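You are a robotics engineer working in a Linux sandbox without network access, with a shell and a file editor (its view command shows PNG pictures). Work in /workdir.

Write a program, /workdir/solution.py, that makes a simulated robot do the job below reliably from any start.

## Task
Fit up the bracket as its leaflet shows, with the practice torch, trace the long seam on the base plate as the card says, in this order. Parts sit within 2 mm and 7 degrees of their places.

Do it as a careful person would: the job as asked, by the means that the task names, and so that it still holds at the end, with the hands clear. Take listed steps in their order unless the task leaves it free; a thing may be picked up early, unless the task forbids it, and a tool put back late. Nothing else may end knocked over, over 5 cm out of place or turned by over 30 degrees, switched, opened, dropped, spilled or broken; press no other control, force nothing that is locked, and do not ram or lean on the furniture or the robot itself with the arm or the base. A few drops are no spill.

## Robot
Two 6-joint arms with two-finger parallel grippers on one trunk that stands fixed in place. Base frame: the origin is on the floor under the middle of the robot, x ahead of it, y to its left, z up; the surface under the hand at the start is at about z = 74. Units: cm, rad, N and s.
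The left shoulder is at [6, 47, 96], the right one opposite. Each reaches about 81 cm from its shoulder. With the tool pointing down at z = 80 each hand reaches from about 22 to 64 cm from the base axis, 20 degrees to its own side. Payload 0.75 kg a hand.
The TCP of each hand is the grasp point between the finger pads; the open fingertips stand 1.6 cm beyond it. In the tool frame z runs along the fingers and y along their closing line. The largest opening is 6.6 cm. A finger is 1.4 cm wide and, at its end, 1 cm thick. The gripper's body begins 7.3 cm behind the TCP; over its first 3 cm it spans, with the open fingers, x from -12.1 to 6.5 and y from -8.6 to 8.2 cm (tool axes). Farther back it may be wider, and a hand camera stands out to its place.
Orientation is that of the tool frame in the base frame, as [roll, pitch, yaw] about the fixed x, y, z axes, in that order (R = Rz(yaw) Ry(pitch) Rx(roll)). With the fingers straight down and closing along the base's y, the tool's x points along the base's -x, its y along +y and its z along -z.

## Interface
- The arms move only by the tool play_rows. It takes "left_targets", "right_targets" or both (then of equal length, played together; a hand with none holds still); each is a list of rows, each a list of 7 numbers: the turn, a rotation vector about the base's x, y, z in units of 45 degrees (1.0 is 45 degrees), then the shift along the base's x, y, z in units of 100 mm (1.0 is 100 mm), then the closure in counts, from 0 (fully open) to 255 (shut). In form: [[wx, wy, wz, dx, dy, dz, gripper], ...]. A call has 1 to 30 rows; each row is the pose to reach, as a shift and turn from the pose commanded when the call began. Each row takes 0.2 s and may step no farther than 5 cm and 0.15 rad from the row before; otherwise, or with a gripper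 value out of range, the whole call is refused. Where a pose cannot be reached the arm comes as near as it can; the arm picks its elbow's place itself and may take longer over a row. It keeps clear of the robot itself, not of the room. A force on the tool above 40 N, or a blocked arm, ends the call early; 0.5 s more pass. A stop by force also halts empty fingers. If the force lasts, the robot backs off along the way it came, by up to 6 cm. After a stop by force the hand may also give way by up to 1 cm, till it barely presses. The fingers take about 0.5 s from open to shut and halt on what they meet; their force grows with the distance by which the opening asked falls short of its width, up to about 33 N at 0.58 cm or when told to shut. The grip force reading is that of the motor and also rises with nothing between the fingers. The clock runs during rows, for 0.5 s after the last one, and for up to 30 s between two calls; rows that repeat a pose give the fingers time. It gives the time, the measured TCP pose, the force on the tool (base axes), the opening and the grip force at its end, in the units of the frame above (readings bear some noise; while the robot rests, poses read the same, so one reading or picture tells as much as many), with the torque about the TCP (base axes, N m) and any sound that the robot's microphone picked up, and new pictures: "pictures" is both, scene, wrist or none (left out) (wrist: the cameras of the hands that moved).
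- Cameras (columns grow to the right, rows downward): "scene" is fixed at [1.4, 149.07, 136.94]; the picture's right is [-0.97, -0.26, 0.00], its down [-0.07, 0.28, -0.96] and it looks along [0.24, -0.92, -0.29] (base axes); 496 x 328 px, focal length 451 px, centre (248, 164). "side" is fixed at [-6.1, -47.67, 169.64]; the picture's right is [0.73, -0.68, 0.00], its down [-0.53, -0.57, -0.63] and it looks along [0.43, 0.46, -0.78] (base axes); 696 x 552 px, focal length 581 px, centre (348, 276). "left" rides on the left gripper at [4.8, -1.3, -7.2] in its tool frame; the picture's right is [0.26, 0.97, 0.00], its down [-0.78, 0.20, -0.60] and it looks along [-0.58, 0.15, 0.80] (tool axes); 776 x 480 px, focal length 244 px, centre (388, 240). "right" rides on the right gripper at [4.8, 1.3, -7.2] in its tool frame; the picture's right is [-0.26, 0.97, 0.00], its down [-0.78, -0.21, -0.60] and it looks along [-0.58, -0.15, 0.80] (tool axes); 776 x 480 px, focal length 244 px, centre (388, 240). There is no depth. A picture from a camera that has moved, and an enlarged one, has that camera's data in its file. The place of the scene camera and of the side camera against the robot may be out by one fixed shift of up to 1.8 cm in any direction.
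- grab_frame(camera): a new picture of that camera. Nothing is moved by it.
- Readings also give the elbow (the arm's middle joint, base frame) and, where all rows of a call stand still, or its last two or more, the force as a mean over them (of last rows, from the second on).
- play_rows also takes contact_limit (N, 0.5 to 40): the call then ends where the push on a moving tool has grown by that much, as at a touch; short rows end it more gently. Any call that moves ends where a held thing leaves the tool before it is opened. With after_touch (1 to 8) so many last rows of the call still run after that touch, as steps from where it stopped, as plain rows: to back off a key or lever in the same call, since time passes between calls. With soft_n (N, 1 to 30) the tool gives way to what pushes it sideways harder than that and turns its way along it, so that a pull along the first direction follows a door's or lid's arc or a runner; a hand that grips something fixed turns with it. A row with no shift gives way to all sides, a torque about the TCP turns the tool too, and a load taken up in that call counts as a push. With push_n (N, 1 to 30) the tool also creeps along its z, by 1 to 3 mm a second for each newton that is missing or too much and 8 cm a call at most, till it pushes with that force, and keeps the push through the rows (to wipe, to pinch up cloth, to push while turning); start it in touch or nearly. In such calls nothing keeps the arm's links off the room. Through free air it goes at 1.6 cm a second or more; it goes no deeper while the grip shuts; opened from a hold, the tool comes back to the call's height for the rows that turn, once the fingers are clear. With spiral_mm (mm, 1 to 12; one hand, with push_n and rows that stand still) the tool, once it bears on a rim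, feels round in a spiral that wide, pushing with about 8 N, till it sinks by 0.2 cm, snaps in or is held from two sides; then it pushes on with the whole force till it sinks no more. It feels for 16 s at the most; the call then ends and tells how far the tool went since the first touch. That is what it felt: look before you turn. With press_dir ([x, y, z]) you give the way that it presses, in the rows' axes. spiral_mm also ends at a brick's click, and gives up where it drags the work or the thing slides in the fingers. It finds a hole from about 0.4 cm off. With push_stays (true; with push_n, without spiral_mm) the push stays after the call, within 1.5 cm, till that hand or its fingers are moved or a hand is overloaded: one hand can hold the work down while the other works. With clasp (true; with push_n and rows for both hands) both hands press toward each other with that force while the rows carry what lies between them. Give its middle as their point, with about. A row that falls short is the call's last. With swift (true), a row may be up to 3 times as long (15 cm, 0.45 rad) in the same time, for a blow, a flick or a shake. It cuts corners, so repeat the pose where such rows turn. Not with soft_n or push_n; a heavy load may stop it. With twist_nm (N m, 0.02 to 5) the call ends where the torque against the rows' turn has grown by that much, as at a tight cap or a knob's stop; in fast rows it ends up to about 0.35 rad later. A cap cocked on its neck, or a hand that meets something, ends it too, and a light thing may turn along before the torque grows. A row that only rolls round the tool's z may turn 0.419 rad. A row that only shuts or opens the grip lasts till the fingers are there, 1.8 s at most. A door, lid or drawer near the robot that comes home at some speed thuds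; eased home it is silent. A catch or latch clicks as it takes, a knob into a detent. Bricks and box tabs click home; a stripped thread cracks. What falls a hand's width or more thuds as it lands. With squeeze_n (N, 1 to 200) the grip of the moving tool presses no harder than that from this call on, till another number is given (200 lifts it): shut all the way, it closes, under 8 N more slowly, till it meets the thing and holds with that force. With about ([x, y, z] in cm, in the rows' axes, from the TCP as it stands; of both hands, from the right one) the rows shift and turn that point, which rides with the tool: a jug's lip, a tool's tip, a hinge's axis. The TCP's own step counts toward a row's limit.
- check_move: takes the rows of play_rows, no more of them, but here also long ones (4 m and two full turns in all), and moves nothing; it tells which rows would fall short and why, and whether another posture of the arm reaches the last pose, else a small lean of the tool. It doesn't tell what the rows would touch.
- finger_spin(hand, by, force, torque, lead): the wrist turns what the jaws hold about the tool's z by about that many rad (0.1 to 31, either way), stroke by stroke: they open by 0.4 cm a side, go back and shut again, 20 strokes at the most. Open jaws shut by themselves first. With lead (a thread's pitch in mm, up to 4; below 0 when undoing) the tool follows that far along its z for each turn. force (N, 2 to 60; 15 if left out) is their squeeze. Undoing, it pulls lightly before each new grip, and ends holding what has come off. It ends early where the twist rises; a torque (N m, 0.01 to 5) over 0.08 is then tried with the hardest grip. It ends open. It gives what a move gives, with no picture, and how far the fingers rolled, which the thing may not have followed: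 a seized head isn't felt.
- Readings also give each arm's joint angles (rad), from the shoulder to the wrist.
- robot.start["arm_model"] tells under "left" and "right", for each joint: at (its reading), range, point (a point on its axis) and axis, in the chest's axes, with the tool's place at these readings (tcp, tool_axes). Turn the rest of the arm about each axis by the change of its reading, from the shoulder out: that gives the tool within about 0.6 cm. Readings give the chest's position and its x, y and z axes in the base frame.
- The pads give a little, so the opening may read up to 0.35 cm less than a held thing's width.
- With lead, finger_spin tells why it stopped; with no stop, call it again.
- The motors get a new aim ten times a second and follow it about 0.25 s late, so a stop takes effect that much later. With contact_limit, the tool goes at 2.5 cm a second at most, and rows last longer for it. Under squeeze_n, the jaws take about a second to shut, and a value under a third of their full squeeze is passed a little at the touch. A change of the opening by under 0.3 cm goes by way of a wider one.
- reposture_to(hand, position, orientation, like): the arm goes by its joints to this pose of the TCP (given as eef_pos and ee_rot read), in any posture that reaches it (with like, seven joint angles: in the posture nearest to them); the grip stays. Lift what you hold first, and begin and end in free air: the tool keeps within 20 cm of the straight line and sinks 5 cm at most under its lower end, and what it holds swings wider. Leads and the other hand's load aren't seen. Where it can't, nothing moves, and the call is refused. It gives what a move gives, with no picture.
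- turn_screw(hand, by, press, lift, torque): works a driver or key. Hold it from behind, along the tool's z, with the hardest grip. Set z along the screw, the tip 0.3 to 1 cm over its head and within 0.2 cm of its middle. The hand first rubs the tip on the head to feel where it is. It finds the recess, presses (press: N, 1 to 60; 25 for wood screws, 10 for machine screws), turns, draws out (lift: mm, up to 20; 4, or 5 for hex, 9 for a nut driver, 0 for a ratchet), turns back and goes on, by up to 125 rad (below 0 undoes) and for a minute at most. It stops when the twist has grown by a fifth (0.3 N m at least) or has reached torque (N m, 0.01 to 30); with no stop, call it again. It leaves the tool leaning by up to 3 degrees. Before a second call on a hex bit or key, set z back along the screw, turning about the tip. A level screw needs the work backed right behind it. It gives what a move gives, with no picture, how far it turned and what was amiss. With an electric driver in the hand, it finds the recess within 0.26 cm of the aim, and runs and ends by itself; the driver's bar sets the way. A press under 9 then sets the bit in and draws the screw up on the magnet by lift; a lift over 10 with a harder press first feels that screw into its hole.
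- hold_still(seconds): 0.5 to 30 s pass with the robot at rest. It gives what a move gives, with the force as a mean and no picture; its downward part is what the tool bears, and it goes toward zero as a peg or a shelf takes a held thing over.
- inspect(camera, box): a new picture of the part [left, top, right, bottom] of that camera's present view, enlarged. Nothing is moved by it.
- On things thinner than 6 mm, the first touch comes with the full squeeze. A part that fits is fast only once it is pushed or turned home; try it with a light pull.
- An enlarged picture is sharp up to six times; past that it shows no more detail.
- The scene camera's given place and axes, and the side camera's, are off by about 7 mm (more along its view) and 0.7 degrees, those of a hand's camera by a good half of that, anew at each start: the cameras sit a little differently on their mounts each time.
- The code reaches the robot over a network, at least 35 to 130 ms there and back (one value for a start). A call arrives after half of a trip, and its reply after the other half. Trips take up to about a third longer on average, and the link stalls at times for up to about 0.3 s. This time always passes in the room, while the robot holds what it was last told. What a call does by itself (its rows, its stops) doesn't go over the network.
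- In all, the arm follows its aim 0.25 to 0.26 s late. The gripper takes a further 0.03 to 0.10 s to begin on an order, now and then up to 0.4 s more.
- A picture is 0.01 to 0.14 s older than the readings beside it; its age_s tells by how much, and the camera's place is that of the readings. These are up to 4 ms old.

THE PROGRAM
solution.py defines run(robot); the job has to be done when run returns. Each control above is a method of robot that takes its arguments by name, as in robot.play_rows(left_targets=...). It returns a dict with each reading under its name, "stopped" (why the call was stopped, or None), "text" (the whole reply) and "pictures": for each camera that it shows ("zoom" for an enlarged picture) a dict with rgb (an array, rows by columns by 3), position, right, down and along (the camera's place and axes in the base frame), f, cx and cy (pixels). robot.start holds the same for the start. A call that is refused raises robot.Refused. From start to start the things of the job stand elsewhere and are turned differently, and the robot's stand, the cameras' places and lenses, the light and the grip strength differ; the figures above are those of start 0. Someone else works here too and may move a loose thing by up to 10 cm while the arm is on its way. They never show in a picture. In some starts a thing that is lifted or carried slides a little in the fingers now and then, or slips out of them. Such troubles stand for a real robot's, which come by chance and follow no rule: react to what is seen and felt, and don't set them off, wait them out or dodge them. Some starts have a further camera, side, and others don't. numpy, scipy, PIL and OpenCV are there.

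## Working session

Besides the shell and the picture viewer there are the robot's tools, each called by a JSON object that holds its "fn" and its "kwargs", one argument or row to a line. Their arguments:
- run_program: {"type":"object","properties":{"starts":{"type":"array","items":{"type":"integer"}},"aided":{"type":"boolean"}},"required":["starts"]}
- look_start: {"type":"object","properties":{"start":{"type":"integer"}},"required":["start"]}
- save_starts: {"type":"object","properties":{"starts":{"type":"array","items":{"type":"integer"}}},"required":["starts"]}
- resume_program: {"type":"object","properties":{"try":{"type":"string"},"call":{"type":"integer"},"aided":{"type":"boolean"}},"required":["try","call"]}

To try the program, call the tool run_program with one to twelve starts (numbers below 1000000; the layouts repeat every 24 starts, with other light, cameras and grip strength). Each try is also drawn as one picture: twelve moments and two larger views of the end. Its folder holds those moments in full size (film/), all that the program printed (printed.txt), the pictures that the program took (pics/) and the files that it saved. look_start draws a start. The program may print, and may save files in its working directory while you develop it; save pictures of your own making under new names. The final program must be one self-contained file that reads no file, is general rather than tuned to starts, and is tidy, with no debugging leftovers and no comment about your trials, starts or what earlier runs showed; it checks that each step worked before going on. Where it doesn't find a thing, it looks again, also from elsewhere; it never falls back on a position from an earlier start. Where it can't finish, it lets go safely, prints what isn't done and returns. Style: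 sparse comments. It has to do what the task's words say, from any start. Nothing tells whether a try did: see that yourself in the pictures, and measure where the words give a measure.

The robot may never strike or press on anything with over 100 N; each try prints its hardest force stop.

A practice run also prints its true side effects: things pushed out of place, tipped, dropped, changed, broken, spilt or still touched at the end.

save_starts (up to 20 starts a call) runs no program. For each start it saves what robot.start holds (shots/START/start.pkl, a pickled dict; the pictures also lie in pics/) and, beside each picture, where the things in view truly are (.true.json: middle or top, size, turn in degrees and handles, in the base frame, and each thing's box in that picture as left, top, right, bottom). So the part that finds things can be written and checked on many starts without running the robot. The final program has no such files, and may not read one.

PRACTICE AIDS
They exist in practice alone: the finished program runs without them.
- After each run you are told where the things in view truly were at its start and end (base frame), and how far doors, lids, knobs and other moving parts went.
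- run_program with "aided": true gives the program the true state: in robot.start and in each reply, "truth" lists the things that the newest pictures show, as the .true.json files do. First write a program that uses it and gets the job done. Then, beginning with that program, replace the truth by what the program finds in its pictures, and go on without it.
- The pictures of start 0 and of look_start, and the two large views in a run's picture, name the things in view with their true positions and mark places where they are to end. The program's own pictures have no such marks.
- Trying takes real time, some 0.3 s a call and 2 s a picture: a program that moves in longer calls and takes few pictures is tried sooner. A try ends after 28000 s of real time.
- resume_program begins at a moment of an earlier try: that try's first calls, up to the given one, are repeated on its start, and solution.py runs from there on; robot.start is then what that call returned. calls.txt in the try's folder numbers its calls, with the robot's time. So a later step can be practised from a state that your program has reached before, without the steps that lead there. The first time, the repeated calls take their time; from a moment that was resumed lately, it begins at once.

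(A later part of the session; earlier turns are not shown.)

```bash
cd /workdir; cat src/a_geom.py src/b_models.py
```

```text
"""Fits up the bracket in its jig, then traces the long seam with the practice torch."""
import functools
import itertools
from collections import namedtuple

import cv2
import numpy as np
from scipy.linalg import block_diag
from scipy.sparse.csgraph import dijkstra
from scipy.spatial import ConvexHull, KDTree
from scipy.spatial.transform import Rotation

HANDS = ('left', 'right')
TABLE = 74.0
EX, EY, EZ = np.eye(3)
norm = np.linalg.norm
rad = np.radians


class Trouble(Exception):
    """A step did not work."""


class Lost(Trouble):
    """The named thing is not where it was thought to be."""


# ---------------------------------------------------------------- geometry

def unit(v):
    v = np.asarray(v, float)
    return v / np.maximum(norm(v, axis=-1, keepdims=True), 1e-12)


def skew(v):
    return np.cross(np.eye(3), np.asarray(v)[..., None, :])


def rot(v):
    angle, k = norm(v, axis=-1)[..., None, None], skew(unit(v))
    return np.eye(3) + np.sin(angle) * k + (1 - np.cos(angle)) * k @ k


def rotvec(R):
    return Rotation.from_matrix(R).as_rotvec()


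def turn_onto(a, b):
    axis = np.cross(a, b) + 1e-9 * np.cross(a, [0.6, 0.7, 0.4])
    return rot(unit(axis) * np.arctan2(norm(axis), np.dot(a, b)))


def pose(p=(0, 0, 0), R=np.eye(3)):
    T = np.zeros(np.broadcast_shapes(np.shape(p)[:-1], R.shape[:-2]) + (4, 4))
    T[..., :3, :3], T[..., :3, 3], T[..., 3, 3] = R, p, 1
    return T


def spun(axis, angles):
    return pose(R=rot(np.multiply.outer(angles, axis)))


def inv(T):
    R = np.swapaxes(T[..., :3, :3], -1, -2)
    return pose(-(R @ T[..., :3, 3:])[..., 0], R)


def apply(T, points):
    turned = np.asarray(points, float) @ np.swapaxes(T[..., :3, :3], -1, -2)
    return turned + (T[..., None, :3, 3] if np.ndim(points) > 1 else T[..., :3, 3])


def shifted(T, step):
    return pose(T[..., :3, 3] + step, T[..., :3, :3])


def nudge(twist):
    return pose(twist[..., 3:], rot(twist[..., :3]))


def twist_of(T):
    return np.r_[rotvec(T[:3, :3]), T[:3, 3]]


def adjoint(T):
    A = np.zeros((6, 6))
    A[:3, :3] = A[3:, 3:] = T[:3, :3]
    A[3:, :3] = skew(T[:3, 3]) @ T[:3, :3]
    return A


def gap(A, B):
    """Distance and angle between poses."""
    cos = ((A[..., :3, :3] * B[..., :3, :3]).sum((-1, -2)) - 1) / 2
    return norm(A[..., :3, 3] - B[..., :3, 3], axis=-1), np.arccos(np.clip(cos, -1, 1))


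def between(A, B, count):
    """Poses on the straight way from A (left out) to B."""
    share = np.arange(1, count + 1)[:, None] / count
    R = rot(share * rotvec(B[:3, :3] @ A[:3, :3].T)) @ A[:3, :3]
    return pose(A[:3, 3] + share * (B[:3, 3] - A[:3, 3]), R)


def tool_axes(along, closing):
    x = unit(np.cross(closing, along))
    z = np.broadcast_to(unit(along), x.shape)
    return np.stack([x, np.cross(z, x), z], -1)


def grid(*values):
    return np.array(list(itertools.product(*values)), float)


def ring(centre, axis, radius, count=20):
    R = turn_onto(EZ, unit(axis))
    a = np.arange(count) * 2 * np.pi / count
    return np.asarray(centre) + radius * np.stack([np.cos(a), np.sin(a)], 1) @ R[:, :2].T


def rod(a, b, ra, rb=None, count=20):
    axis = np.subtract(b, a)
    return np.vstack([ring(a, axis, ra, count), ring(b, axis, rb or ra, count)])


def oblong(x0, x1, y0, y1, z):
    return np.array([[x0, y0, z], [x1, y0, z], [x1, y1, z], [x0, y1, z]], float)


def slab(outline, thickness=0.5):
    return np.array([[x, side * thickness / 2, z] for x, z in outline for side in (-1, 1)])


class Shape:
    """Convex solids, which hide and collide, and points on the edges that pictures show."""

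    def __init__(self, pitch=0.1):
        self.pitch, self.planes, self.corners = pitch, [], np.zeros((0, 3))
        self.marks, self.faces = np.zeros((0, 15)), []

    def edge(self, a, b, n1, n2, smooth=False, slop=0.02, tint=0):
        count = max(1, int(norm(b - a) / self.pitch))
        at = a + (np.arange(count)[:, None] + 0.5) / count * (b - a)
        rest = np.tile(np.r_[unit(b - a), n1, n2, smooth, slop, tint], (count, 1))
        self.marks = np.vstack([self.marks, np.hstack([at, rest])])
        return self

    def solid(self, points, slop=0.02, tint=0, smooth=False):
        hull = ConvexHull(points)
        planes = np.vstack([hull.equations, np.c_[np.eye(3), -points.max(0)], np.c_[-np.eye(3), points.min(0)]])
        self.planes.append(planes[np.unique(planes.round(5) + 0.0, axis=0, return_index=True)[1]])
        self.corners = np.vstack([self.corners, points[hull.vertices]])
        self.faces.extend(points[hull.simplices])
        normals = hull.equations[:, :3]
        for i, others in enumerate(hull.neighbors if slop else []):
            for k, j in enumerate(others):
                cos = normals[i] @ normals[j]
                if i < j and cos < 0.9999:
                    a, b = points[np.delete(hull.simplices[i], k)]
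                    self.edge(a, b, normals[i], normals[j], smooth or cos > 0.5, slop, tint)
        return self

    def outline(self, points, normal, slop=0.02):
        for a, b in zip(points, np.roll(points, 1, 0)):
            self.edge(a, b, normal, normal, slop=slop)
        return self

    def skin(self, spacing):
        """Points all over the surface, the outermost first."""
        points = [self.corners]
        for face in self.faces:
            count = int(norm(face - np.roll(face, 1, 0), axis=1).max() / spacing * 2) + 1
            points.append(np.array([[i, j, count - i - j] for i in range(count + 1) for j in range(count + 1 - i)]) @ face / count)
        points = np.vstack(points)
        first = len(self.corners)
        points[first:] = points[first:][np.argsort(-norm(points[first:] - points.mean(0), axis=1))]
        tree, keep = KDTree(points), np.ones(len(points), bool)
        for i in range(len(points)):
            if keep[i]:
                keep[tree.query_ball_point(points[i], spacing * 0.8)] = False
                keep[i] = True
        return points[keep]


# ---------------------------------------------------------------- the things, in their own frames (cm)

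RED, BLUE, TEAL, COPPER, YELLOW, CREAM = range(1, 7)
BLOCK_TOP = 2.8
PIN_HOLES = (-9.7, 9.7)
SLOTS = [(-6.11, -5.5, -1.46, 0.25), (-4.66, -2.15, 1.29, 1.9), (1.35, 3.86, 1.29, 1.9), (6.83, 7.44, -1.86, 0.85)]
NOZZLE = unit([0, 1, -1])
TIP = np.array([0, 17.5, -7.4])


def jig_shape():
    s = Shape()
    s.solid(np.vstack([grid((-13.47, 13.47), (-5.46, 5.46), (0, 0.9)), oblong(-13.37, 13.37, -5.38, 5.38, 1)]), 0.06, BLUE)
    s.outline(oblong(-5, 5, -5.2, -3.8, 1), EZ, 0.03)
    for k in (-1, 1):
        s.solid(grid((8.4 * k, 11.8 * k), (-3.7, 3.7), (1, BLOCK_TOP)))
        s.outline(ring([9.7 * k, 0, BLOCK_TOP], EZ, 0.48), EZ)
        profile = [(0, 0), (0.65, 0), (0.65, 0.78), (0.31, 0.78), (0, 0.38)]
        s.solid(np.array([[(11.08 + a) * k, y, BLOCK_TOP + z] for a, z in profile for y in (-1.2, 1.2)]), 0.04)
        for side in (-1, 1):
            s.solid(np.array([[x * k, (2.98 + a) * side, BLOCK_TOP + z] for a, z in profile for x in (9.2, 10.8)]), 0.04)
    return s


def board_shape():
    s = Shape(0.15).solid(grid((-12, 12), (-14.5, 14.5), (0, 1.2)), 0.04, CREAM)
    for k in (-1, 1):
        s.solid(grid((8.0 * k, 9.0 * k), (-13.0, -6.0), (1.2, 2.4)), 0.04)
        s.solid(rod([9.5 * k, 1.5, 1.2], [9.5 * k, 1.5, 3.4], 0.9), 0.04)
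        s.outline(ring([9.5 * k, 1.5, 3.4], EZ, 0.47), EZ, 0.04)
    return s


def base_shape():
    s = Shape().solid(grid((-11, 11), (-2.9, 2.9), (-0.3, 0.3)))
    for k in (-1, 1):
        for slot in SLOTS:
            s.outline(oblong(*slot, 0.3 * k), EZ * k)
        for x in PIN_HOLES:
            s.outline(ring([x, 0, 0.3 * k], EZ, 0.48), EZ * k)
    return s


def plate_shape(outline, tabs):
    s = Shape().solid(slab(outline))
    for a, b in tabs:
        foot = grid((a + 0.12, b - 0.12), (-0.15, 0.15), (-0.6,))
        s.solid(np.vstack([grid((a, b), (-0.25, 0.25), (0, -0.35)), foot]), 0.04)
    return s


def pin_shape():
    s = Shape(0.05).solid(np.vstack([rod([0, 0, 0], [0, 0, 2.25], 0.89), ring([0, 0, 2.4], EZ, 0.8)]), 0.03, RED)
    return s.solid(np.vstack([rod([0, 0, 0], [0, 0, -1.85], 0.4), ring([0, 0, -2], EZ, 0.28)]), 0.03)


def torch_shape():
    s = Shape()
    ball = unit(np.array([v for v in itertools.product((-1, 0, 1), repeat=3) if any(v)]))
    s.solid((grid((-1, 1), (-5.5, 5.5), (-1, 1))[:, None] + 0.5 * ball).reshape(-1, 3), 0.04, TEAL, smooth=True)
    s.solid(rod([0, -6, 0], [0, -8.4, 0], 1.35, 1.1), 0.06)
    s.solid(rod([0, 6, 0], [0, 7.1, 0], 1.0), None)
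    neck = [(7.1, 0), (9.0, 0), (9.9, -0.15), (10.8, -0.7), (12.2, -2.1)]
    for (y0, z0), (y1, z1) in zip(neck, neck[1:]):
        s.solid(rod([0, y0, z0], [0, y1, z1], 0.6), 0.06, smooth=True)
    back = [TIP - NOZZLE * d for d in (7.5, 3.5, 1.5)]
    s.solid(np.vstack([rod(back[0], back[1], 0.9), ring(back[2], NOZZLE, 0.66)]), 0.03, COPPER)
    return s.solid(np.vstack([rod(back[2], TIP - NOZZLE * 0.12, 0.17), ring(TIP, NOZZLE, 0.08)]), 0.02, YELLOW, True)


def finger_shape(side):
    """A finger, with its pad in the plane y = 0."""
    p = np.array([[0.94, -0.01, 1.47], [-0.04, -0.03, 1.43], [-2.165, 0.56, -4.5], [1.67, 0.44, -2.5],
                  [0.305, 0.17, -0.285], [-1.19, 0.575, -4.5], [0.74, 0.395, -2.5], [0.91, 0.14, 1.55],
                  [1.72, 1.9, -2.5], [-0.04, 0.14, 1.5], [-2.6, 0.7, -5.8], [-2.6, 2.6, -5.8], [1.9, 0.6, -3.5],
                  [1.9, 2.3, -3.5]]) * [1, side, 1]
    s = Shape()
    for a, b in ((0, 1), (1, 2), (0, 3), (4, 5), (4, 6)):
        s.edge(p[a], p[b], -EY * side, -EY * side)
    s.edge(p[7], p[8], EX, EX)
    return s, Shape().solid(p, None).solid(KNUCKLE * [1, side, 1], None)


KNUCKLE = np.array([[x, y, z] for x, z in ((1.8, -3.3), (2.65, -4.6), (2.7, -5.5), (2.3, -6.3), (1.6, -7.3), (-2.6, -7.3),
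                                           (-2.6, -5.5)) for y in (0.65, 2.6)])
FINGERS = {side: finger_shape(side) for side in (-1, 1)}
FINGER_BULK = {side: Shape().solid(np.array([[x, y * side, z] for z, xs, ys in (
    (1.6, (-0.7, 0.9), (0, 1.0)), (-1.6, (-1.2, 1.5), (0, 1.6)), (-3.5, (-1.9, 1.9), (0.5, 2.3)),
    (-5.5, (-2.6, 2.7), (0.65, 2.6)), (-7.3, (-2.6, 2.3), (0.65, 2.6))) for x in xs for y in ys]), None) for side in (-1, 1)}
GUSSET = [(-1.85, 0), (1.85, 0), (1.85, 5.15), (0.83, 5.15), (-1.85, 1.4)]
END_PLATE = [(-2.6, 0), (2.6, 0), (2.6, 6.6), (-0.07, 6.6), (-2.6, 3.4)]
WEB = [(-7.2, 0), (7.2, 0), (7.2, 6), (-7.2, 6)]
SHAPES = {
    'jig': jig_shape(), 'board': board_shape(), 'base': base_shape(), 'pin': pin_shape(), 'torch': torch_shape(),
    'web': plate_shape(WEB, [(-4.2, -1.8), (1.8, 4.2)]),
    'gusset': plate_shape(GUSSET, [(-0.8, 0.8)]),
    'end': plate_shape(END_PLATE, [(-1.8, 0.8)]),
}
WEIGHT = {'base': 5.9, 'web': 3.4, 'gusset': 0.55, 'end': 1.2, 'pin': 0.2, 'torch': 2.0}
ACROSS = rot(EZ * np.pi / 2)
ON_BOARD = {'base': pose([0, -9.5, 2.7]), 'web': pose([0, 12, 1.2]),
            'gusset': pose([-3.2, 1.5, 1.2], ACROSS), 'end': pose([3.2, 2.0, 1.2], ACROSS)}
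SKINS = {kind: SHAPES[kind].skin(0.9) for kind in ('base', 'pin', 'torch', 'web', 'gusset', 'end')}


def kind_of(name):
    return name.split()[0]


def shape_of(name):
    return SHAPES[kind_of(name)]
```

```bash
cd /workdir; cat src/c_arm.py src/d_belief.py
```

```text
# ---------------------------------------------------------------- the arms

SHOULDER = {'left': np.array([6, 47, 96.0]), 'right': np.array([6, -47, 96.0])}
LINKS = np.array([[0, 0, 0], [5.95, 0, 30], [0, 0, 20], [0, 0, 10], [0, 0, 10.47], [0, 0, 9.51]])
AXES = (2, 1, 1, 2, 1, 2)
LOW = np.array([-2.0, -1.2, 0.42, -2.8, 0.12, -3.0])
HIGH = np.array([2.0, 1.2, 2.9, 2.8, 2.15, 3.0])
MASSES = np.array([0, 0.8, 0.32, 0.41, 0.12, 0.7])
FRICTION = np.array([0.003, 0.003, 0.002, 0.002, 0.003, 0.002])
FRICTION_PER_LOAD = np.array([0, 0.0018, 0.0014, 0, 0, 0])
SAG = np.array([0, 0.0027, 0.0018, 0, 0, 0])
SAG_PER_LOAD = np.array([0, 0.0078, 0.0025, 0.016, 0.016, 0])
MOST_LIFT = 10.8
WOBBLE = np.array([0.004, 0.08])
USUAL_POSTURES = np.array([[0.6, 0.7, 1.1, 0, 1.3, 0.6], [0.7, 0.1, 1.7, 0, 1.3, 0.7]])


def other(hand):
    return HANDS[hand == 'left']


def spin(axis, angles):
    R = np.zeros(np.shape(angles) + (3, 3))
    i, j = (axis + 1) % 3, (axis + 2) % 3
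    R[..., axis, axis] = 1
    R[..., i, i] = R[..., j, j] = np.cos(angles)
    R[..., j, i] = np.sin(angles)
    R[..., i, j] = -np.sin(angles)
    return R


def chain(hand, q):
    """For joint angles (..., 6): the tool's pose, and each joint's place and axis."""
    q = np.asarray(q, float)
    R, p = np.eye(3), np.broadcast_to(SHOULDER[hand], q.shape[:-1] + (3,))
    places, axes = [], []
    for j, axis in enumerate(AXES):
        R = R @ spin(axis, q[..., j])
        places.append(p)
        axes.append(R[..., axis])
        p = p + R @ LINKS[j]
    return pose(p, R), np.stack(places, -2), np.stack(axes, -2)


def tool_at(hand, q):
    return chain(hand, q)[0]


def joints_for(hand, T):
    """Joint angles for tool poses (..., 4, 4); NaN where the arm is too short."""
    upper, fore, crook = norm(LINKS[1]), 30.0, np.arctan2(LINKS[1, 0], LINKS[1, 2])
    w = T[..., :3, 3] - T[..., :3, 2] * LINKS[4:, 2].sum() - SHOULDER[hand]
    cos = ((w ** 2).sum(-1) - upper ** 2 - fore ** 2) / (2 * upper * fore)
    bend = np.arccos(np.where(abs(cos) <= 1, cos, np.nan))
    waist = np.arctan2(w[..., 1], w[..., 0])
    lean = np.arctan2(norm(w[..., :2], axis=-1), w[..., 2]) - np.arctan2(fore * np.sin(bend), upper + fore * cos)
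    M = np.swapaxes(spin(2, waist) @ spin(1, lean + bend), -1, -2) @ T[..., :3, :3]
    return np.stack([waist, lean - crook, bend + crook, np.arctan2(M[..., 1, 2], M[..., 0, 2]),
                     np.arccos(np.clip(M[..., 2, 2], -1, 1)), np.arctan2(M[..., 2, 1], -M[..., 2, 0])], -1)


def leeway(q):
    """How far the joints stay from their limits and from the stretched postures; below 0 out of reach."""
    return np.nan_to_num(np.minimum(q - LOW, HIGH - q).min(-1), nan=-1)


def gravity(T, places, axes):
    """The torque (N m) that the arm's weight puts on each joint."""
    centres = np.concatenate([(places[..., 1:, :] + places[..., :-1, :]) / 2, apply(T, [[-1.2, 0, -9.5]])], -2)
    beyond = np.triu(np.ones((6, 6))) * MASSES
    moments = beyond @ centres - beyond.sum(1)[:, None] * places
    return (axes * np.cross(moments, -0.0981 * EZ)).sum(-1)


def tool_error(hand, q, errors):
    """The twist from the tool as read to the true tool, for error parameters (..., 36) of unit spread."""
    T, places, axes = chain(hand, q)
    load = gravity(T, places, axes)
    offset, give, play, lean, stand, mount = np.moveaxis(errors.reshape(errors.shape[:-1] + (6, 6)), -2, 0)
    slip = (0.015 * offset + give * (load - [0, 7, 3.3, 0, 0, 0]) * [0, 0.002, 0.003, 0.02, 0.02, 0.02]
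            + play * np.tanh(load / 0.05) * [0, 0, 0, 0.01, 0.01, 0.01])
    turn = ((slip + 0.02 * lean)[..., None] * axes).sum(-2) + 0.025 * stand[..., :3]
    shift = (slip[..., None] * np.cross(axes, T[..., None, :3, 3] - places)).sum(-2) + 0.6 * stand[..., 3:]
    own = np.stack([turn, shift], -2) @ T[..., :3, :3]
    return own.reshape(own.shape[:-2] + (6,)) + mount * [0.02, 0.02, 0.035, 0.2, 0.2, 0.2]


def burdens(hand, q, weight):
    """The torques of the arm's own weight, and of a weight in its hand."""
    T, places, axes = chain(hand, q)
    return gravity(T, places, axes), weight / 100 * (axes * np.cross(EZ, T[..., None, :3, 3] - places)).sum(-1)


def shoulder_load(hand, q, weight):
    return sum(burdens(hand, q, weight))[..., 1]


def joint_lag(hand, q, way, weight):
    """How far the command leads a joint that comes to rest after turning that way."""
    own, load = burdens(hand, q, weight)
    return way * (FRICTION + FRICTION_PER_LOAD * abs(own + load)) - SAG * own - SAG_PER_LOAD * load


def jacobian(hand, q, point):
    """How the joints turn the tool and shift that point of it."""
    T, places, axes = chain(hand, q)
    return np.c_[axes, np.cross(axes, apply(T, point) - places)].T


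def sparing(hand, start, path, weight):
    """The path, with the tool pitching instead wherever the shoulder would have to lift too much."""
    path, before, angles = path.copy(), start[1], np.linspace(-0.4, 0.4, 321)
    for q in path:
        if q[1] < before and shoulder_load(hand, q, weight) > MOST_LIFT + 0.3:
            T, _, axes = chain(hand, q)
            options = joints_for(hand, T @ pose(1.5 * EZ) @ spun(axes[1] @ T[:3, :3], angles) @ pose(-1.5 * EZ))
            cost = abs(options - q).max(1) + 40 * (before - options[:, 1]).clip(0)
            q[:] = options[np.where(leeway(options) > -0.1, cost, np.inf).argmin()] if leeway(q) > -0.1 else q
        before = q[1]
    return path


# ---------------------------------------------------------------- what is known, and how well

class Belief:
    """A Kalman filter over a tree of frames. Each frame's error is a twist in its own axes."""

    def __init__(self):
        self.parent, self.local, self.span, self.values = {}, {}, {}, {}
        self.P = np.zeros((0, 0))

    def claim(self, name, size):
        if name not in self.span:
            self.span[name] = slice(len(self.P), len(self.P) + size)
            self.P = np.pad(self.P, (0, size))
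        span = self.span[name]
        self.P[span] = self.P[:, span] = 0
        return span

    def put(self, name, parent, T, turn, shift):
        """Start a frame afresh; its spreads are given along the parent's axes."""
        self.claim(name, 6)
        self.parent[name], self.local[name] = parent, T
        self.loosen(name, turn, shift, pose(R=T[:3, :3].T))

    def fix(self, name, parent, T):
        self.parent[name], self.local[name] = parent, T

    def unknowns(self, name, size):
        span = self.claim(name, size)
        self.P[span, span], self.values[name] = np.eye(size), np.zeros(size)

    def rewrite(self, name, J):
        """The frame's error becomes J times the present errors."""
        span, rows = self.span[name], J @ self.P
        self.P[span], self.P[:, span] = rows, rows.T
        self.P[span, span] = rows @ J.T

    def attach(self, name, parent):
        T, J = self.relative(name, parent)
        self.rewrite(name, J)
        self.fix(name, parent, T)

    def loosen(self, name, turn, shift, about=np.eye(4)):
        A = adjoint(about) * np.r_[np.broadcast_to(turn, 3), np.broadcast_to(shift, 3)]
        self.P[self.span[name], self.span[name]] += A @ A.T

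    def frame(self, name, step=None):
        """The pose of a frame, and the base-frame twist that each error gives it."""
        if name is None:
            return np.eye(4), np.zeros((6, len(self.P)))
        T, J = self.frame(self.parent[name], step)
        T = T @ self.local[name]
        if name in self.span:
            if step is not None:
                T = T @ nudge(step[self.span[name]])
            J[:, self.span[name]] += adjoint(T)
        return T, J

    def where(self, name, seen_from=None):
        return inv(self.frame(seen_from)[0]) @ self.frame(name)[0]

    def relative(self, name, seen_from, step=None):
        (A, JA), (B, JB) = self.frame(seen_from, step), self.frame(name, step)
        return inv(A) @ B, adjoint(inv(B)) @ (JB - JA)

    def gain(self, H, info):
        PH = self.P @ H.T
        return PH @ np.linalg.solve(np.eye(len(H)) + info @ H @ PH, np.eye(len(H)))

    def accept(self, step, H, info):
        self.P -= self.gain(H, info) @ info @ H @ self.P
        self.P = (self.P + self.P.T) / 2
        for name, span in self.span.items():
            if name in self.values:
                self.values[name] += step[span]
            else:
                self.local[name] = self.local[name] @ nudge(step[span])

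    def measure(self, H, miss, spread):
        info = np.diag(np.broadcast_to(spread, len(H)) ** -2.0)
        self.accept(self.gain(H, info) @ info @ miss, H, info)

    def spread(self, name, seen_from, point=(0, 0, 0)):
        """Covariance of a point of one frame, as seen from another, in the first one's axes."""
        H = (adjoint(pose(-np.asarray(point, float))) @ self.relative(name, seen_from)[1])[3:]
        return H @ self.P @ H.T
```

```bash
cd /workdir; cat src/e_vision.py src/f_body.py src/h_eyes.py
```

```text
# ---------------------------------------------------------------- pictures

def ramp(x, lo, hi):
    return np.clip((x - lo) / (hi - lo), 0, 1)


def tint_of(rgb, tint):
    """How much each pixel looks like that paint, from 0 to 1."""
    r, g, b = np.moveaxis(np.log(rgb + 4.0), -1, 0)
    if tint == RED:
        return ramp(r - g, 0.6, 1.2) * ramp(g - b, 0.6, 0.35) * ramp(r, 3.2, 3.6)
    if tint == BLUE:
        return ramp(b - r, 0.05, 0.45) * ramp(b - g, 0.04, 0.16)
    if tint == TEAL:
        return ramp(g - r, 0.05, 0.45) * ramp(b - g, 0.25, 0.12)
    if tint == COPPER:
        return ramp(r - g, 0.38, 0.6) * ramp(g - b, 0.2, 0.4)
    if tint == YELLOW:
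        return ramp(g - b, 0.65, 1.1) * ramp(r - g, 0.5, 0.35)
    return ramp(r - b, 0.55, 0.35) * ramp(r - b, -0.05, 0.05) * ramp(g, 4.3, 4.7)


class Picture:
    def __init__(self, camera, data):
        self.camera, self.rgb, self.f = camera, data['rgb'], data['f']
        self.centre = np.array([data['cx'], data['cy']]) - 0.5
        self.size = np.array(self.rgb.shape[1::-1])
        axes = np.array([data['right'], data['down'], data['along']], float).T
        self.given = pose(data['position'], Rotation.from_matrix(axes).as_matrix())
        self.blurs = {}

    def blurred(self, scale):
        if scale not in self.blurs:
            self.blurs[scale] = cv2.GaussianBlur(self.rgb.astype('f4'), (0, 0), 0.6 * scale)
        return self.blurs[scale]

    def pixels(self, points):
        return points[..., :2] / np.maximum(points[..., 2:], 1e-3) * self.f + self.centre

    def rays(self, pixels):
        return np.concatenate([(pixels - self.centre) / self.f, np.ones(np.shape(pixels)[:-1] + (1,))], -1)

    def shows(self, points, border=3):
        uv = self.pixels(points)
        return (points[..., 2] > 2) & ((uv > border) & (uv < self.size - border)).all(-1)


def hidden(points, shape, T, margin):
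    """Which points (camera axes) lie behind the shape at T, grown by the margin."""
    back = inv(T)
    eye, ends = back[:3, 3], apply(back, points)
    result = np.zeros(len(points), bool)
    for planes in shape.planes:
        start = planes[:, :3] @ eye + planes[:, 3] - margin
        slope = (ends - eye) @ planes[:, :3].T
        t = -start / np.where(abs(slope) < 1e-9, 1e-9, slope)
        enter = np.where(slope < 0, t, 0).max(1)
        result |= np.maximum(enter, 0) < np.where(slope >= 0, t, 1).min(1).clip(max=1)
    return result


def edges_in_view(picture, shape, T, blockers, most=350):
    marks = shape.marks
    view = unit(inv(T)[:3, 3] - marks[:, :3])
    a, b = (marks[:, 6:9] * view).sum(1), (marks[:, 9:12] * view).sum(1)
    rim = (a > 0) != (b > 0)
    keep = np.where(marks[:, 12] > 0, rim, np.maximum(a, b) > 0.1) & picture.shows(apply(T, marks[:, :3]))
    marks = np.c_[marks, rim][keep]
    length = norm(picture.pixels(apply(T, marks[:, :3] + marks[:, 3:6] * shape.pitch))
                  - picture.pixels(apply(T, marks[:, :3])), axis=1)
    spacing = max(3, length.sum() / most)
    marks = marks[np.diff(np.cumsum(np.r_[spacing / 2, length]) // spacing) > 0]
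    for blocker in [(shape, T, -0.015)] + blockers:
        marks = marks[~hidden(apply(T, marks[:, :3]), *blocker)]
    return marks


def project_edges(picture, marks, T):
    """Pixels of edge points, the edges' outward normals, their depths, and how a twist moves them along those."""
    points = apply(T, marks[:, :3])
    uv = picture.pixels(points)
    along = unit(picture.pixels(points + 0.01 * marks[:, 3:6] @ T[:3, :3].T) - uv)
    across = along[:, ::-1] * [1, -1]
    pull = np.c_[across, -(across * points[:, :2]).sum(1) / points[:, 2]] * picture.f / points[:, 2:] @ T[:3, :3]
    side = np.where((pull * (marks[:, 6:9] + marks[:, 9:12])).sum(1) < 0, -1, 1)[:, None]
    return uv, across * side, points[:, 2], np.hstack([np.cross(marks[:, :3], pull), pull]) * side


def edge_peaks(picture, marks, uv, across, scale, reach):
    """How edge-like the picture is at steps across each edge, and the peaks' exact offsets."""
    steps = np.arange(-reach - 2, reach + 3)
    along = across[:, ::-1] * [1, -1]
    profile = 0
    for k in (-2, -1, 0, 1, 2):
        at = (uv + along * k * (0.4 + 0.6 * scale))[:, None] + steps[:, None] * scale * across[:, None]
        profile = profile + cv2.remap(picture.blurred(scale), at.astype('f4'), None, cv2.INTER_LINEAR,
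                                      borderMode=cv2.BORDER_REPLICATE) / 5
    rise = profile[:, 2:] - profile[:, :-2]
    height = norm(rise, axis=-1)
    contrast = norm(rise / (profile[:, 1:-1] + 30), axis=-1)
    strength = contrast ** 2 / (contrast ** 2 + 0.09 ** 2)
    for tint in np.unique(marks[:, 14]):
        rows = (marks[:, 14] == tint) & (marks[:, 15] > 0)
        if tint and rows.any():
            paint = cv2.blur(tint_of(profile[rows], tint), (3, 1))
            paint = np.pad(paint, ((0, 0), (2, 2)), 'edge')
            drop = ramp(paint[:, :-6] - paint[:, 6:], 0, 0.6)
            strength[rows] *= 0.35 + 0.65 * drop if tint in (RED, TEAL, BLUE) else 0.7 + 0.3 * drop
    before, mid, after = height[:, :-2], height[:, 1:-1], height[:, 2:]
    peak = (mid >= before) & (mid > after)
    exact = (before - after) / np.minimum(2 * (before + after - 2 * mid), -1e-6)
    return strength[:, 1:-1] * peak, (steps[2:-2] + exact * peak) * scale


def spread_of(peaks, width):
    radius = int(2.5 * width) + 1
    padded = np.pad(peaks, ((0, 0), (radius, radius)))
    return np.max([padded[:, radius + k:padded.shape[1] - radius + k] * np.exp(-0.5 * (k / width) ** 2)
                   for k in range(-radius, radius + 1)], 0)


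def best_twist(peaks, slopes, mean, cov, rng, count=1200):
    """Annealed search, within the prior, for the twists that lay most edge points on edges."""
    values, vectors = np.linalg.eigh(cov)
    root = vectors * np.sqrt(values.clip(1e-14))
    values, vectors = np.linalg.eigh((slopes @ root).T @ (slopes @ root) / len(slopes))
    values, root = values[-12:].clip(1e-9), root @ vectors[:, -12:]
    gains, offset = (slopes @ root).astype('f4'), (slopes @ mean).astype('f4')
    reach, rows = peaks.shape[1] // 2, np.arange(len(peaks))
    crowd = rng.normal(size=(count * 3, len(values))) * 1.2
    for width in (4, 4, 3, 3, 2.2, 1.6, 1.2, 0.9):
        table = np.pad(spread_of(peaks, width), ((0, 0), (1, 1)), constant_values=0.1)
        table -= 0.6 * cv2.blur(table, (int(width) * 8 + 9, 1))
        at = np.rint(crowd.astype('f4') @ gains.T + offset).astype(int).clip(-reach - 1, reach + 1) + reach + 1
        score = table[rows, at].mean(1) - 0.004 * (crowd ** 2).sum(1)
        elite = crowd[np.argsort(-score)[:40]]
        jitter = rng.normal(size=(count, len(values))) * np.minimum(0.4, 0.35 * width / np.sqrt(values))
        crowd = np.vstack([elite, elite[rng.integers(40, size=count)] + jitter])
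    return mean + root @ elite[0]


def fit(belief, picture, shapes, blockers, rng):
    """Lay the shapes' edges on the picture. Gives the share of each that lies on edges, and the filter's update."""
    eye = picture.camera + ' camera'
    step = np.zeros(len(belief.P))
    window, update, shares = None, None, {}
    for _ in range(7):
        views = {name: belief.relative(name, eye, step) for name in shapes}
        screens = blockers(step)
        seen = {name: edges_in_view(picture, shapes[name], T, [b for n, b in screens if n != name])
                for name, (T, _) in views.items()}
        seen = {name: marks for name, marks in seen.items() if len(marks) >= 10}
        if not seen:
            return {}, None
        parts = [project_edges(picture, marks, views[name][0]) for name, marks in seen.items()]
        marks, H = np.vstack(list(seen.values())), np.vstack([views[name][1] for name in seen])
        uv, across, depth = (np.concatenate([part[k] for part in parts]) for k in range(3))
        slopes = block_diag(*[part[3] for part in parts])
        counts = [len(m) for m in seen.values()]
        cov = H @ belief.P @ H.T
        if window is None:
            window = 3 * np.percentile(np.sqrt(((slopes @ cov) * slopes).sum(1)), 85) + 3
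        scale = int(np.clip(np.ceil(window / 30), 1, 8))
        peaks, offsets = edge_peaks(picture, marks, uv, across, scale, int(min(window / scale, 45)) + 3)
        twist = np.zeros(len(H))
        if window > 5:
            mean = -H @ step
            if update is not None:
                near = slopes.T @ slopes / len(marks) * len(seen) / (window / 3) ** 2
                mean, cov = twist, np.linalg.solve(np.eye(len(H)) + cov @ near, cov)
            some = slice(None, None, len(marks) // 400 + 1)
            twist = best_twist(peaks[some], slopes[some] / scale, mean, (cov + cov.T) / 2, rng)
        noise = np.hypot(0.4 * scale, marks[:, 13] * picture.f / depth)
        independent = np.repeat([min(0.3, 20 / count) for count in counts], counts)
        rows = np.arange(len(marks))
        for slack in (2.5, 2, 1.5, 1.5):
            width = slack * np.maximum(noise, 0.7 * scale)
            votes = peaks * np.exp(-0.5 * ((offsets - (slopes @ twist)[:, None]) / width[:, None]) ** 2)
            best = votes.argmax(1)
            weight = votes[rows, best] * independent / noise ** 2
            info = slopes.T @ (slopes * weight[:, None])
            total = belief.gain(H, info) @ (slopes.T @ (weight * offsets[rows, best]) + info @ H @ step)
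            twist = H @ (total - step)
        step, update = total, (total, H, info)
        shares = {name: (v.mean(), len(v)) for name, v in zip(seen, np.split(votes.max(1), np.cumsum(counts)))}
        moved = abs(slopes @ twist).mean()
        if window <= 5 and moved < 0.3:
            break
        window = max(4 * scale, 0.25 * moved)
    return shares, update


# ---------------------------------------------------------------- the robot's bulk

def palm_shape(side):
    s = Shape().solid(np.vstack([grid((-3.9, 3.5), (-2.5, 2.5), (-10.5, -7.3)),
                                 grid((-2.4, 2.4), (-8.3, 8.3), (-10.5, -7.3))]), None)
    s.solid(rod([0, 0, -10.5], [0, 0, -22.5], 3.7, count=8), None)
    s.solid(slab([(-12.1, -12.3), (-10.8, -9.8), (-6.3, -11.4), (-3.8, -11.5), (-3.8, -14), (-7.5, -14.4)], 4.6), None)
    return s.solid(grid((3.5, 6.6), (0.2 * side, 2.6 * side), (-10.2, -7.6)), None)


PALM = {'left': palm_shape(-1), 'right': palm_shape(1)}
PALM_SKIN = {hand: np.array([p for p in PALM[hand].skin(1.7) if p[2] > -13] + [p for p in PALM[hand].skin(3.5) if p[2] <= -13])
             for hand in HANDS}
FINGER_SKIN = np.array([p for p in FINGER_BULK[1].skin(0.7) if p[2] > -1] + [p for p in FINGER_BULK[1].skin(1.3) if p[2] <= -1])
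LIMB = Shape().solid(rod([0, 0, -2], [0, 0, 31], 4.6, count=8), None)
FOREARM_SKIN = np.vstack([ring([0, 0, z], EZ, 4.6, 6) for z in range(6, 31, 4)])
STAND = Shape().solid(grid((-24, 18.5), (-61, 61), (70, 83.5)), None)
for _hand in HANDS:
    STAND.solid(rod(SHOULDER[_hand] - 13 * EZ, SHOULDER[_hand] + 4 * EZ, 10, 7, 8), None)
MOST_OPEN = 6.6


def hand_skin(hand, opening):
    finger = FINGER_SKIN + EY * opening / 2
    return np.vstack([finger, finger * [1, -1, 1], PALM_SKIN[hand]])


def hand_bulk(hand, T, opening):
    return [(PALM[hand], T)] + [(FINGER_BULK[k], T @ pose(EY * k * opening / 2)) for k in (-1, 1)]


def limbs(hand, q):
    """Poses of the upper arm and the forearm."""
    _, places, axes = chain(hand, q)
    return [pose(places[..., a, :], tool_axes(places[..., b, :] - places[..., a, :], axes[..., 1, :]))
            for a, b in ((1, 2), (2, 4))]


def distances(points, obstacles, most, floor=TABLE):
    """How far points (..., 3) are from the floor and the obstacles, up to a bound; below 0 inside."""
    flat = points.reshape(-1, 3).astype('f4')
    result = np.minimum(flat[:, 2] - floor, most)
    for shape, T in obstacles:
        corners = apply(T, shape.corners)
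        low, high = corners.min(0) - most, corners.max(0) + most
        near = np.flatnonzero(flat[:, 2] < high[2])
        near = near[((flat[near] > low) & (flat[near] < high)).all(1)]
        if len(near):
            local = apply(inv(T), flat[near]).T
            result[near] = np.min([result[near]] + [(p[:, :3] @ local + p[:, 3:]).max(0) for p in shape.planes], 0)
    return result.reshape(points.shape[:-1])


# ---------------------------------------------------------------- looking

class Eyes(Rig):
    def __init__(self, robot):
        super().__init__(robot)
        self.lenses = {camera: Picture(camera, data) for camera, data in robot.start['pictures'].items()}
        for camera, lens in self.lenses.items():
            if camera in HANDS:
                self.belief.put(camera + ' camera', camera, inv(self.arms[camera].pose) @ lens.given, 0.005, 0.35)
            else:
                self.belief.put(camera + ' camera', None, lens.given, 0.009, 0.9)

    def box_round(self, camera, point, span, eye=None):
        """The part of a camera's view that shows about that many cm round a point, or None."""
        lens = self.lenses[camera]
        local = apply(inv(self.where(camera + ' camera') if eye is None else eye), point)
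        if not lens.shows(local, 8):
            return None
        half = lens.size / 2 * np.clip(span * lens.f / local[2] / lens.size[1], 1 / 6, 1)
        middle = np.clip(lens.pixels(local), half, lens.size - half)
        return [int(v) for v in np.r_[middle - half, middle + half]]

    def picture(self, camera, box=None):
        if box is None or box[2] - box[0] > 0.9 * self.lenses[camera].size[0]:
            return Picture(camera, self.robot.grab_frame(camera=camera)['pictures'][camera])
        return Picture(camera, self.robot.inspect(camera=camera, box=box)['pictures']['zoom'])

    def screens(self, camera, step=None):
        """All that may hide something from a camera: name, and shape, pose and margin."""
        def seen(name):
            return self.belief.relative(name, camera + ' camera', step)[0]
        found = [(name, (shape_of(name), seen(name), -0.015)) for name in self.things]
        for hand, arm in self.arms.items():
            margin = 0.12 if hand == camera else 0.25
            found += [(f'{hand} finger {k}', (FINGERS[k][1], seen(f'{hand} finger {k}'), margin)) for k in (-1, 1)]
            if hand != camera:
                found += [(hand, (PALM[hand], seen(hand), 0.2))]
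                found += [(hand, (LIMB, seen(None) @ T, 0)) for T in limbs(hand, arm.q)]
        return found

    def observe(self, picture, names, least=0.5):
        """Fit the named things to a picture, leaving out those that it does not bear out. Gives their shares."""
        shapes = {name: FINGERS[int(name.split()[-1])][0] if 'finger' in name else shape_of(name) for name in names}
        found = {}
        while shapes:
            shares, update = fit(self.belief, picture, shapes, lambda step: self.screens(picture.camera, step), self.rng)
            found.update({name: share for name, (share, _) in shares.items()})
            if not shares:
                break
            worst = min(shares, key=shares.get)
            if found[worst] >= least:
                self.belief.accept(*update)
                break
            del shapes[worst]
        return found

    def look(self, camera, names, point=None, span=12):
        box = None if point is None else self.box_round(camera, point, span)
        return self.observe(self.picture(camera, box), names) if point is None or box else {}

    def calibrate(self, hand):
        """Find how the hand's camera sits, by the fingers' edges."""
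        names = [f'{hand} finger {k}' for k in (-1, 1)]
        self.look(hand, names)
        return self.look(hand, names, apply(self.where(hand), [0, 0, -1]), 6)
```

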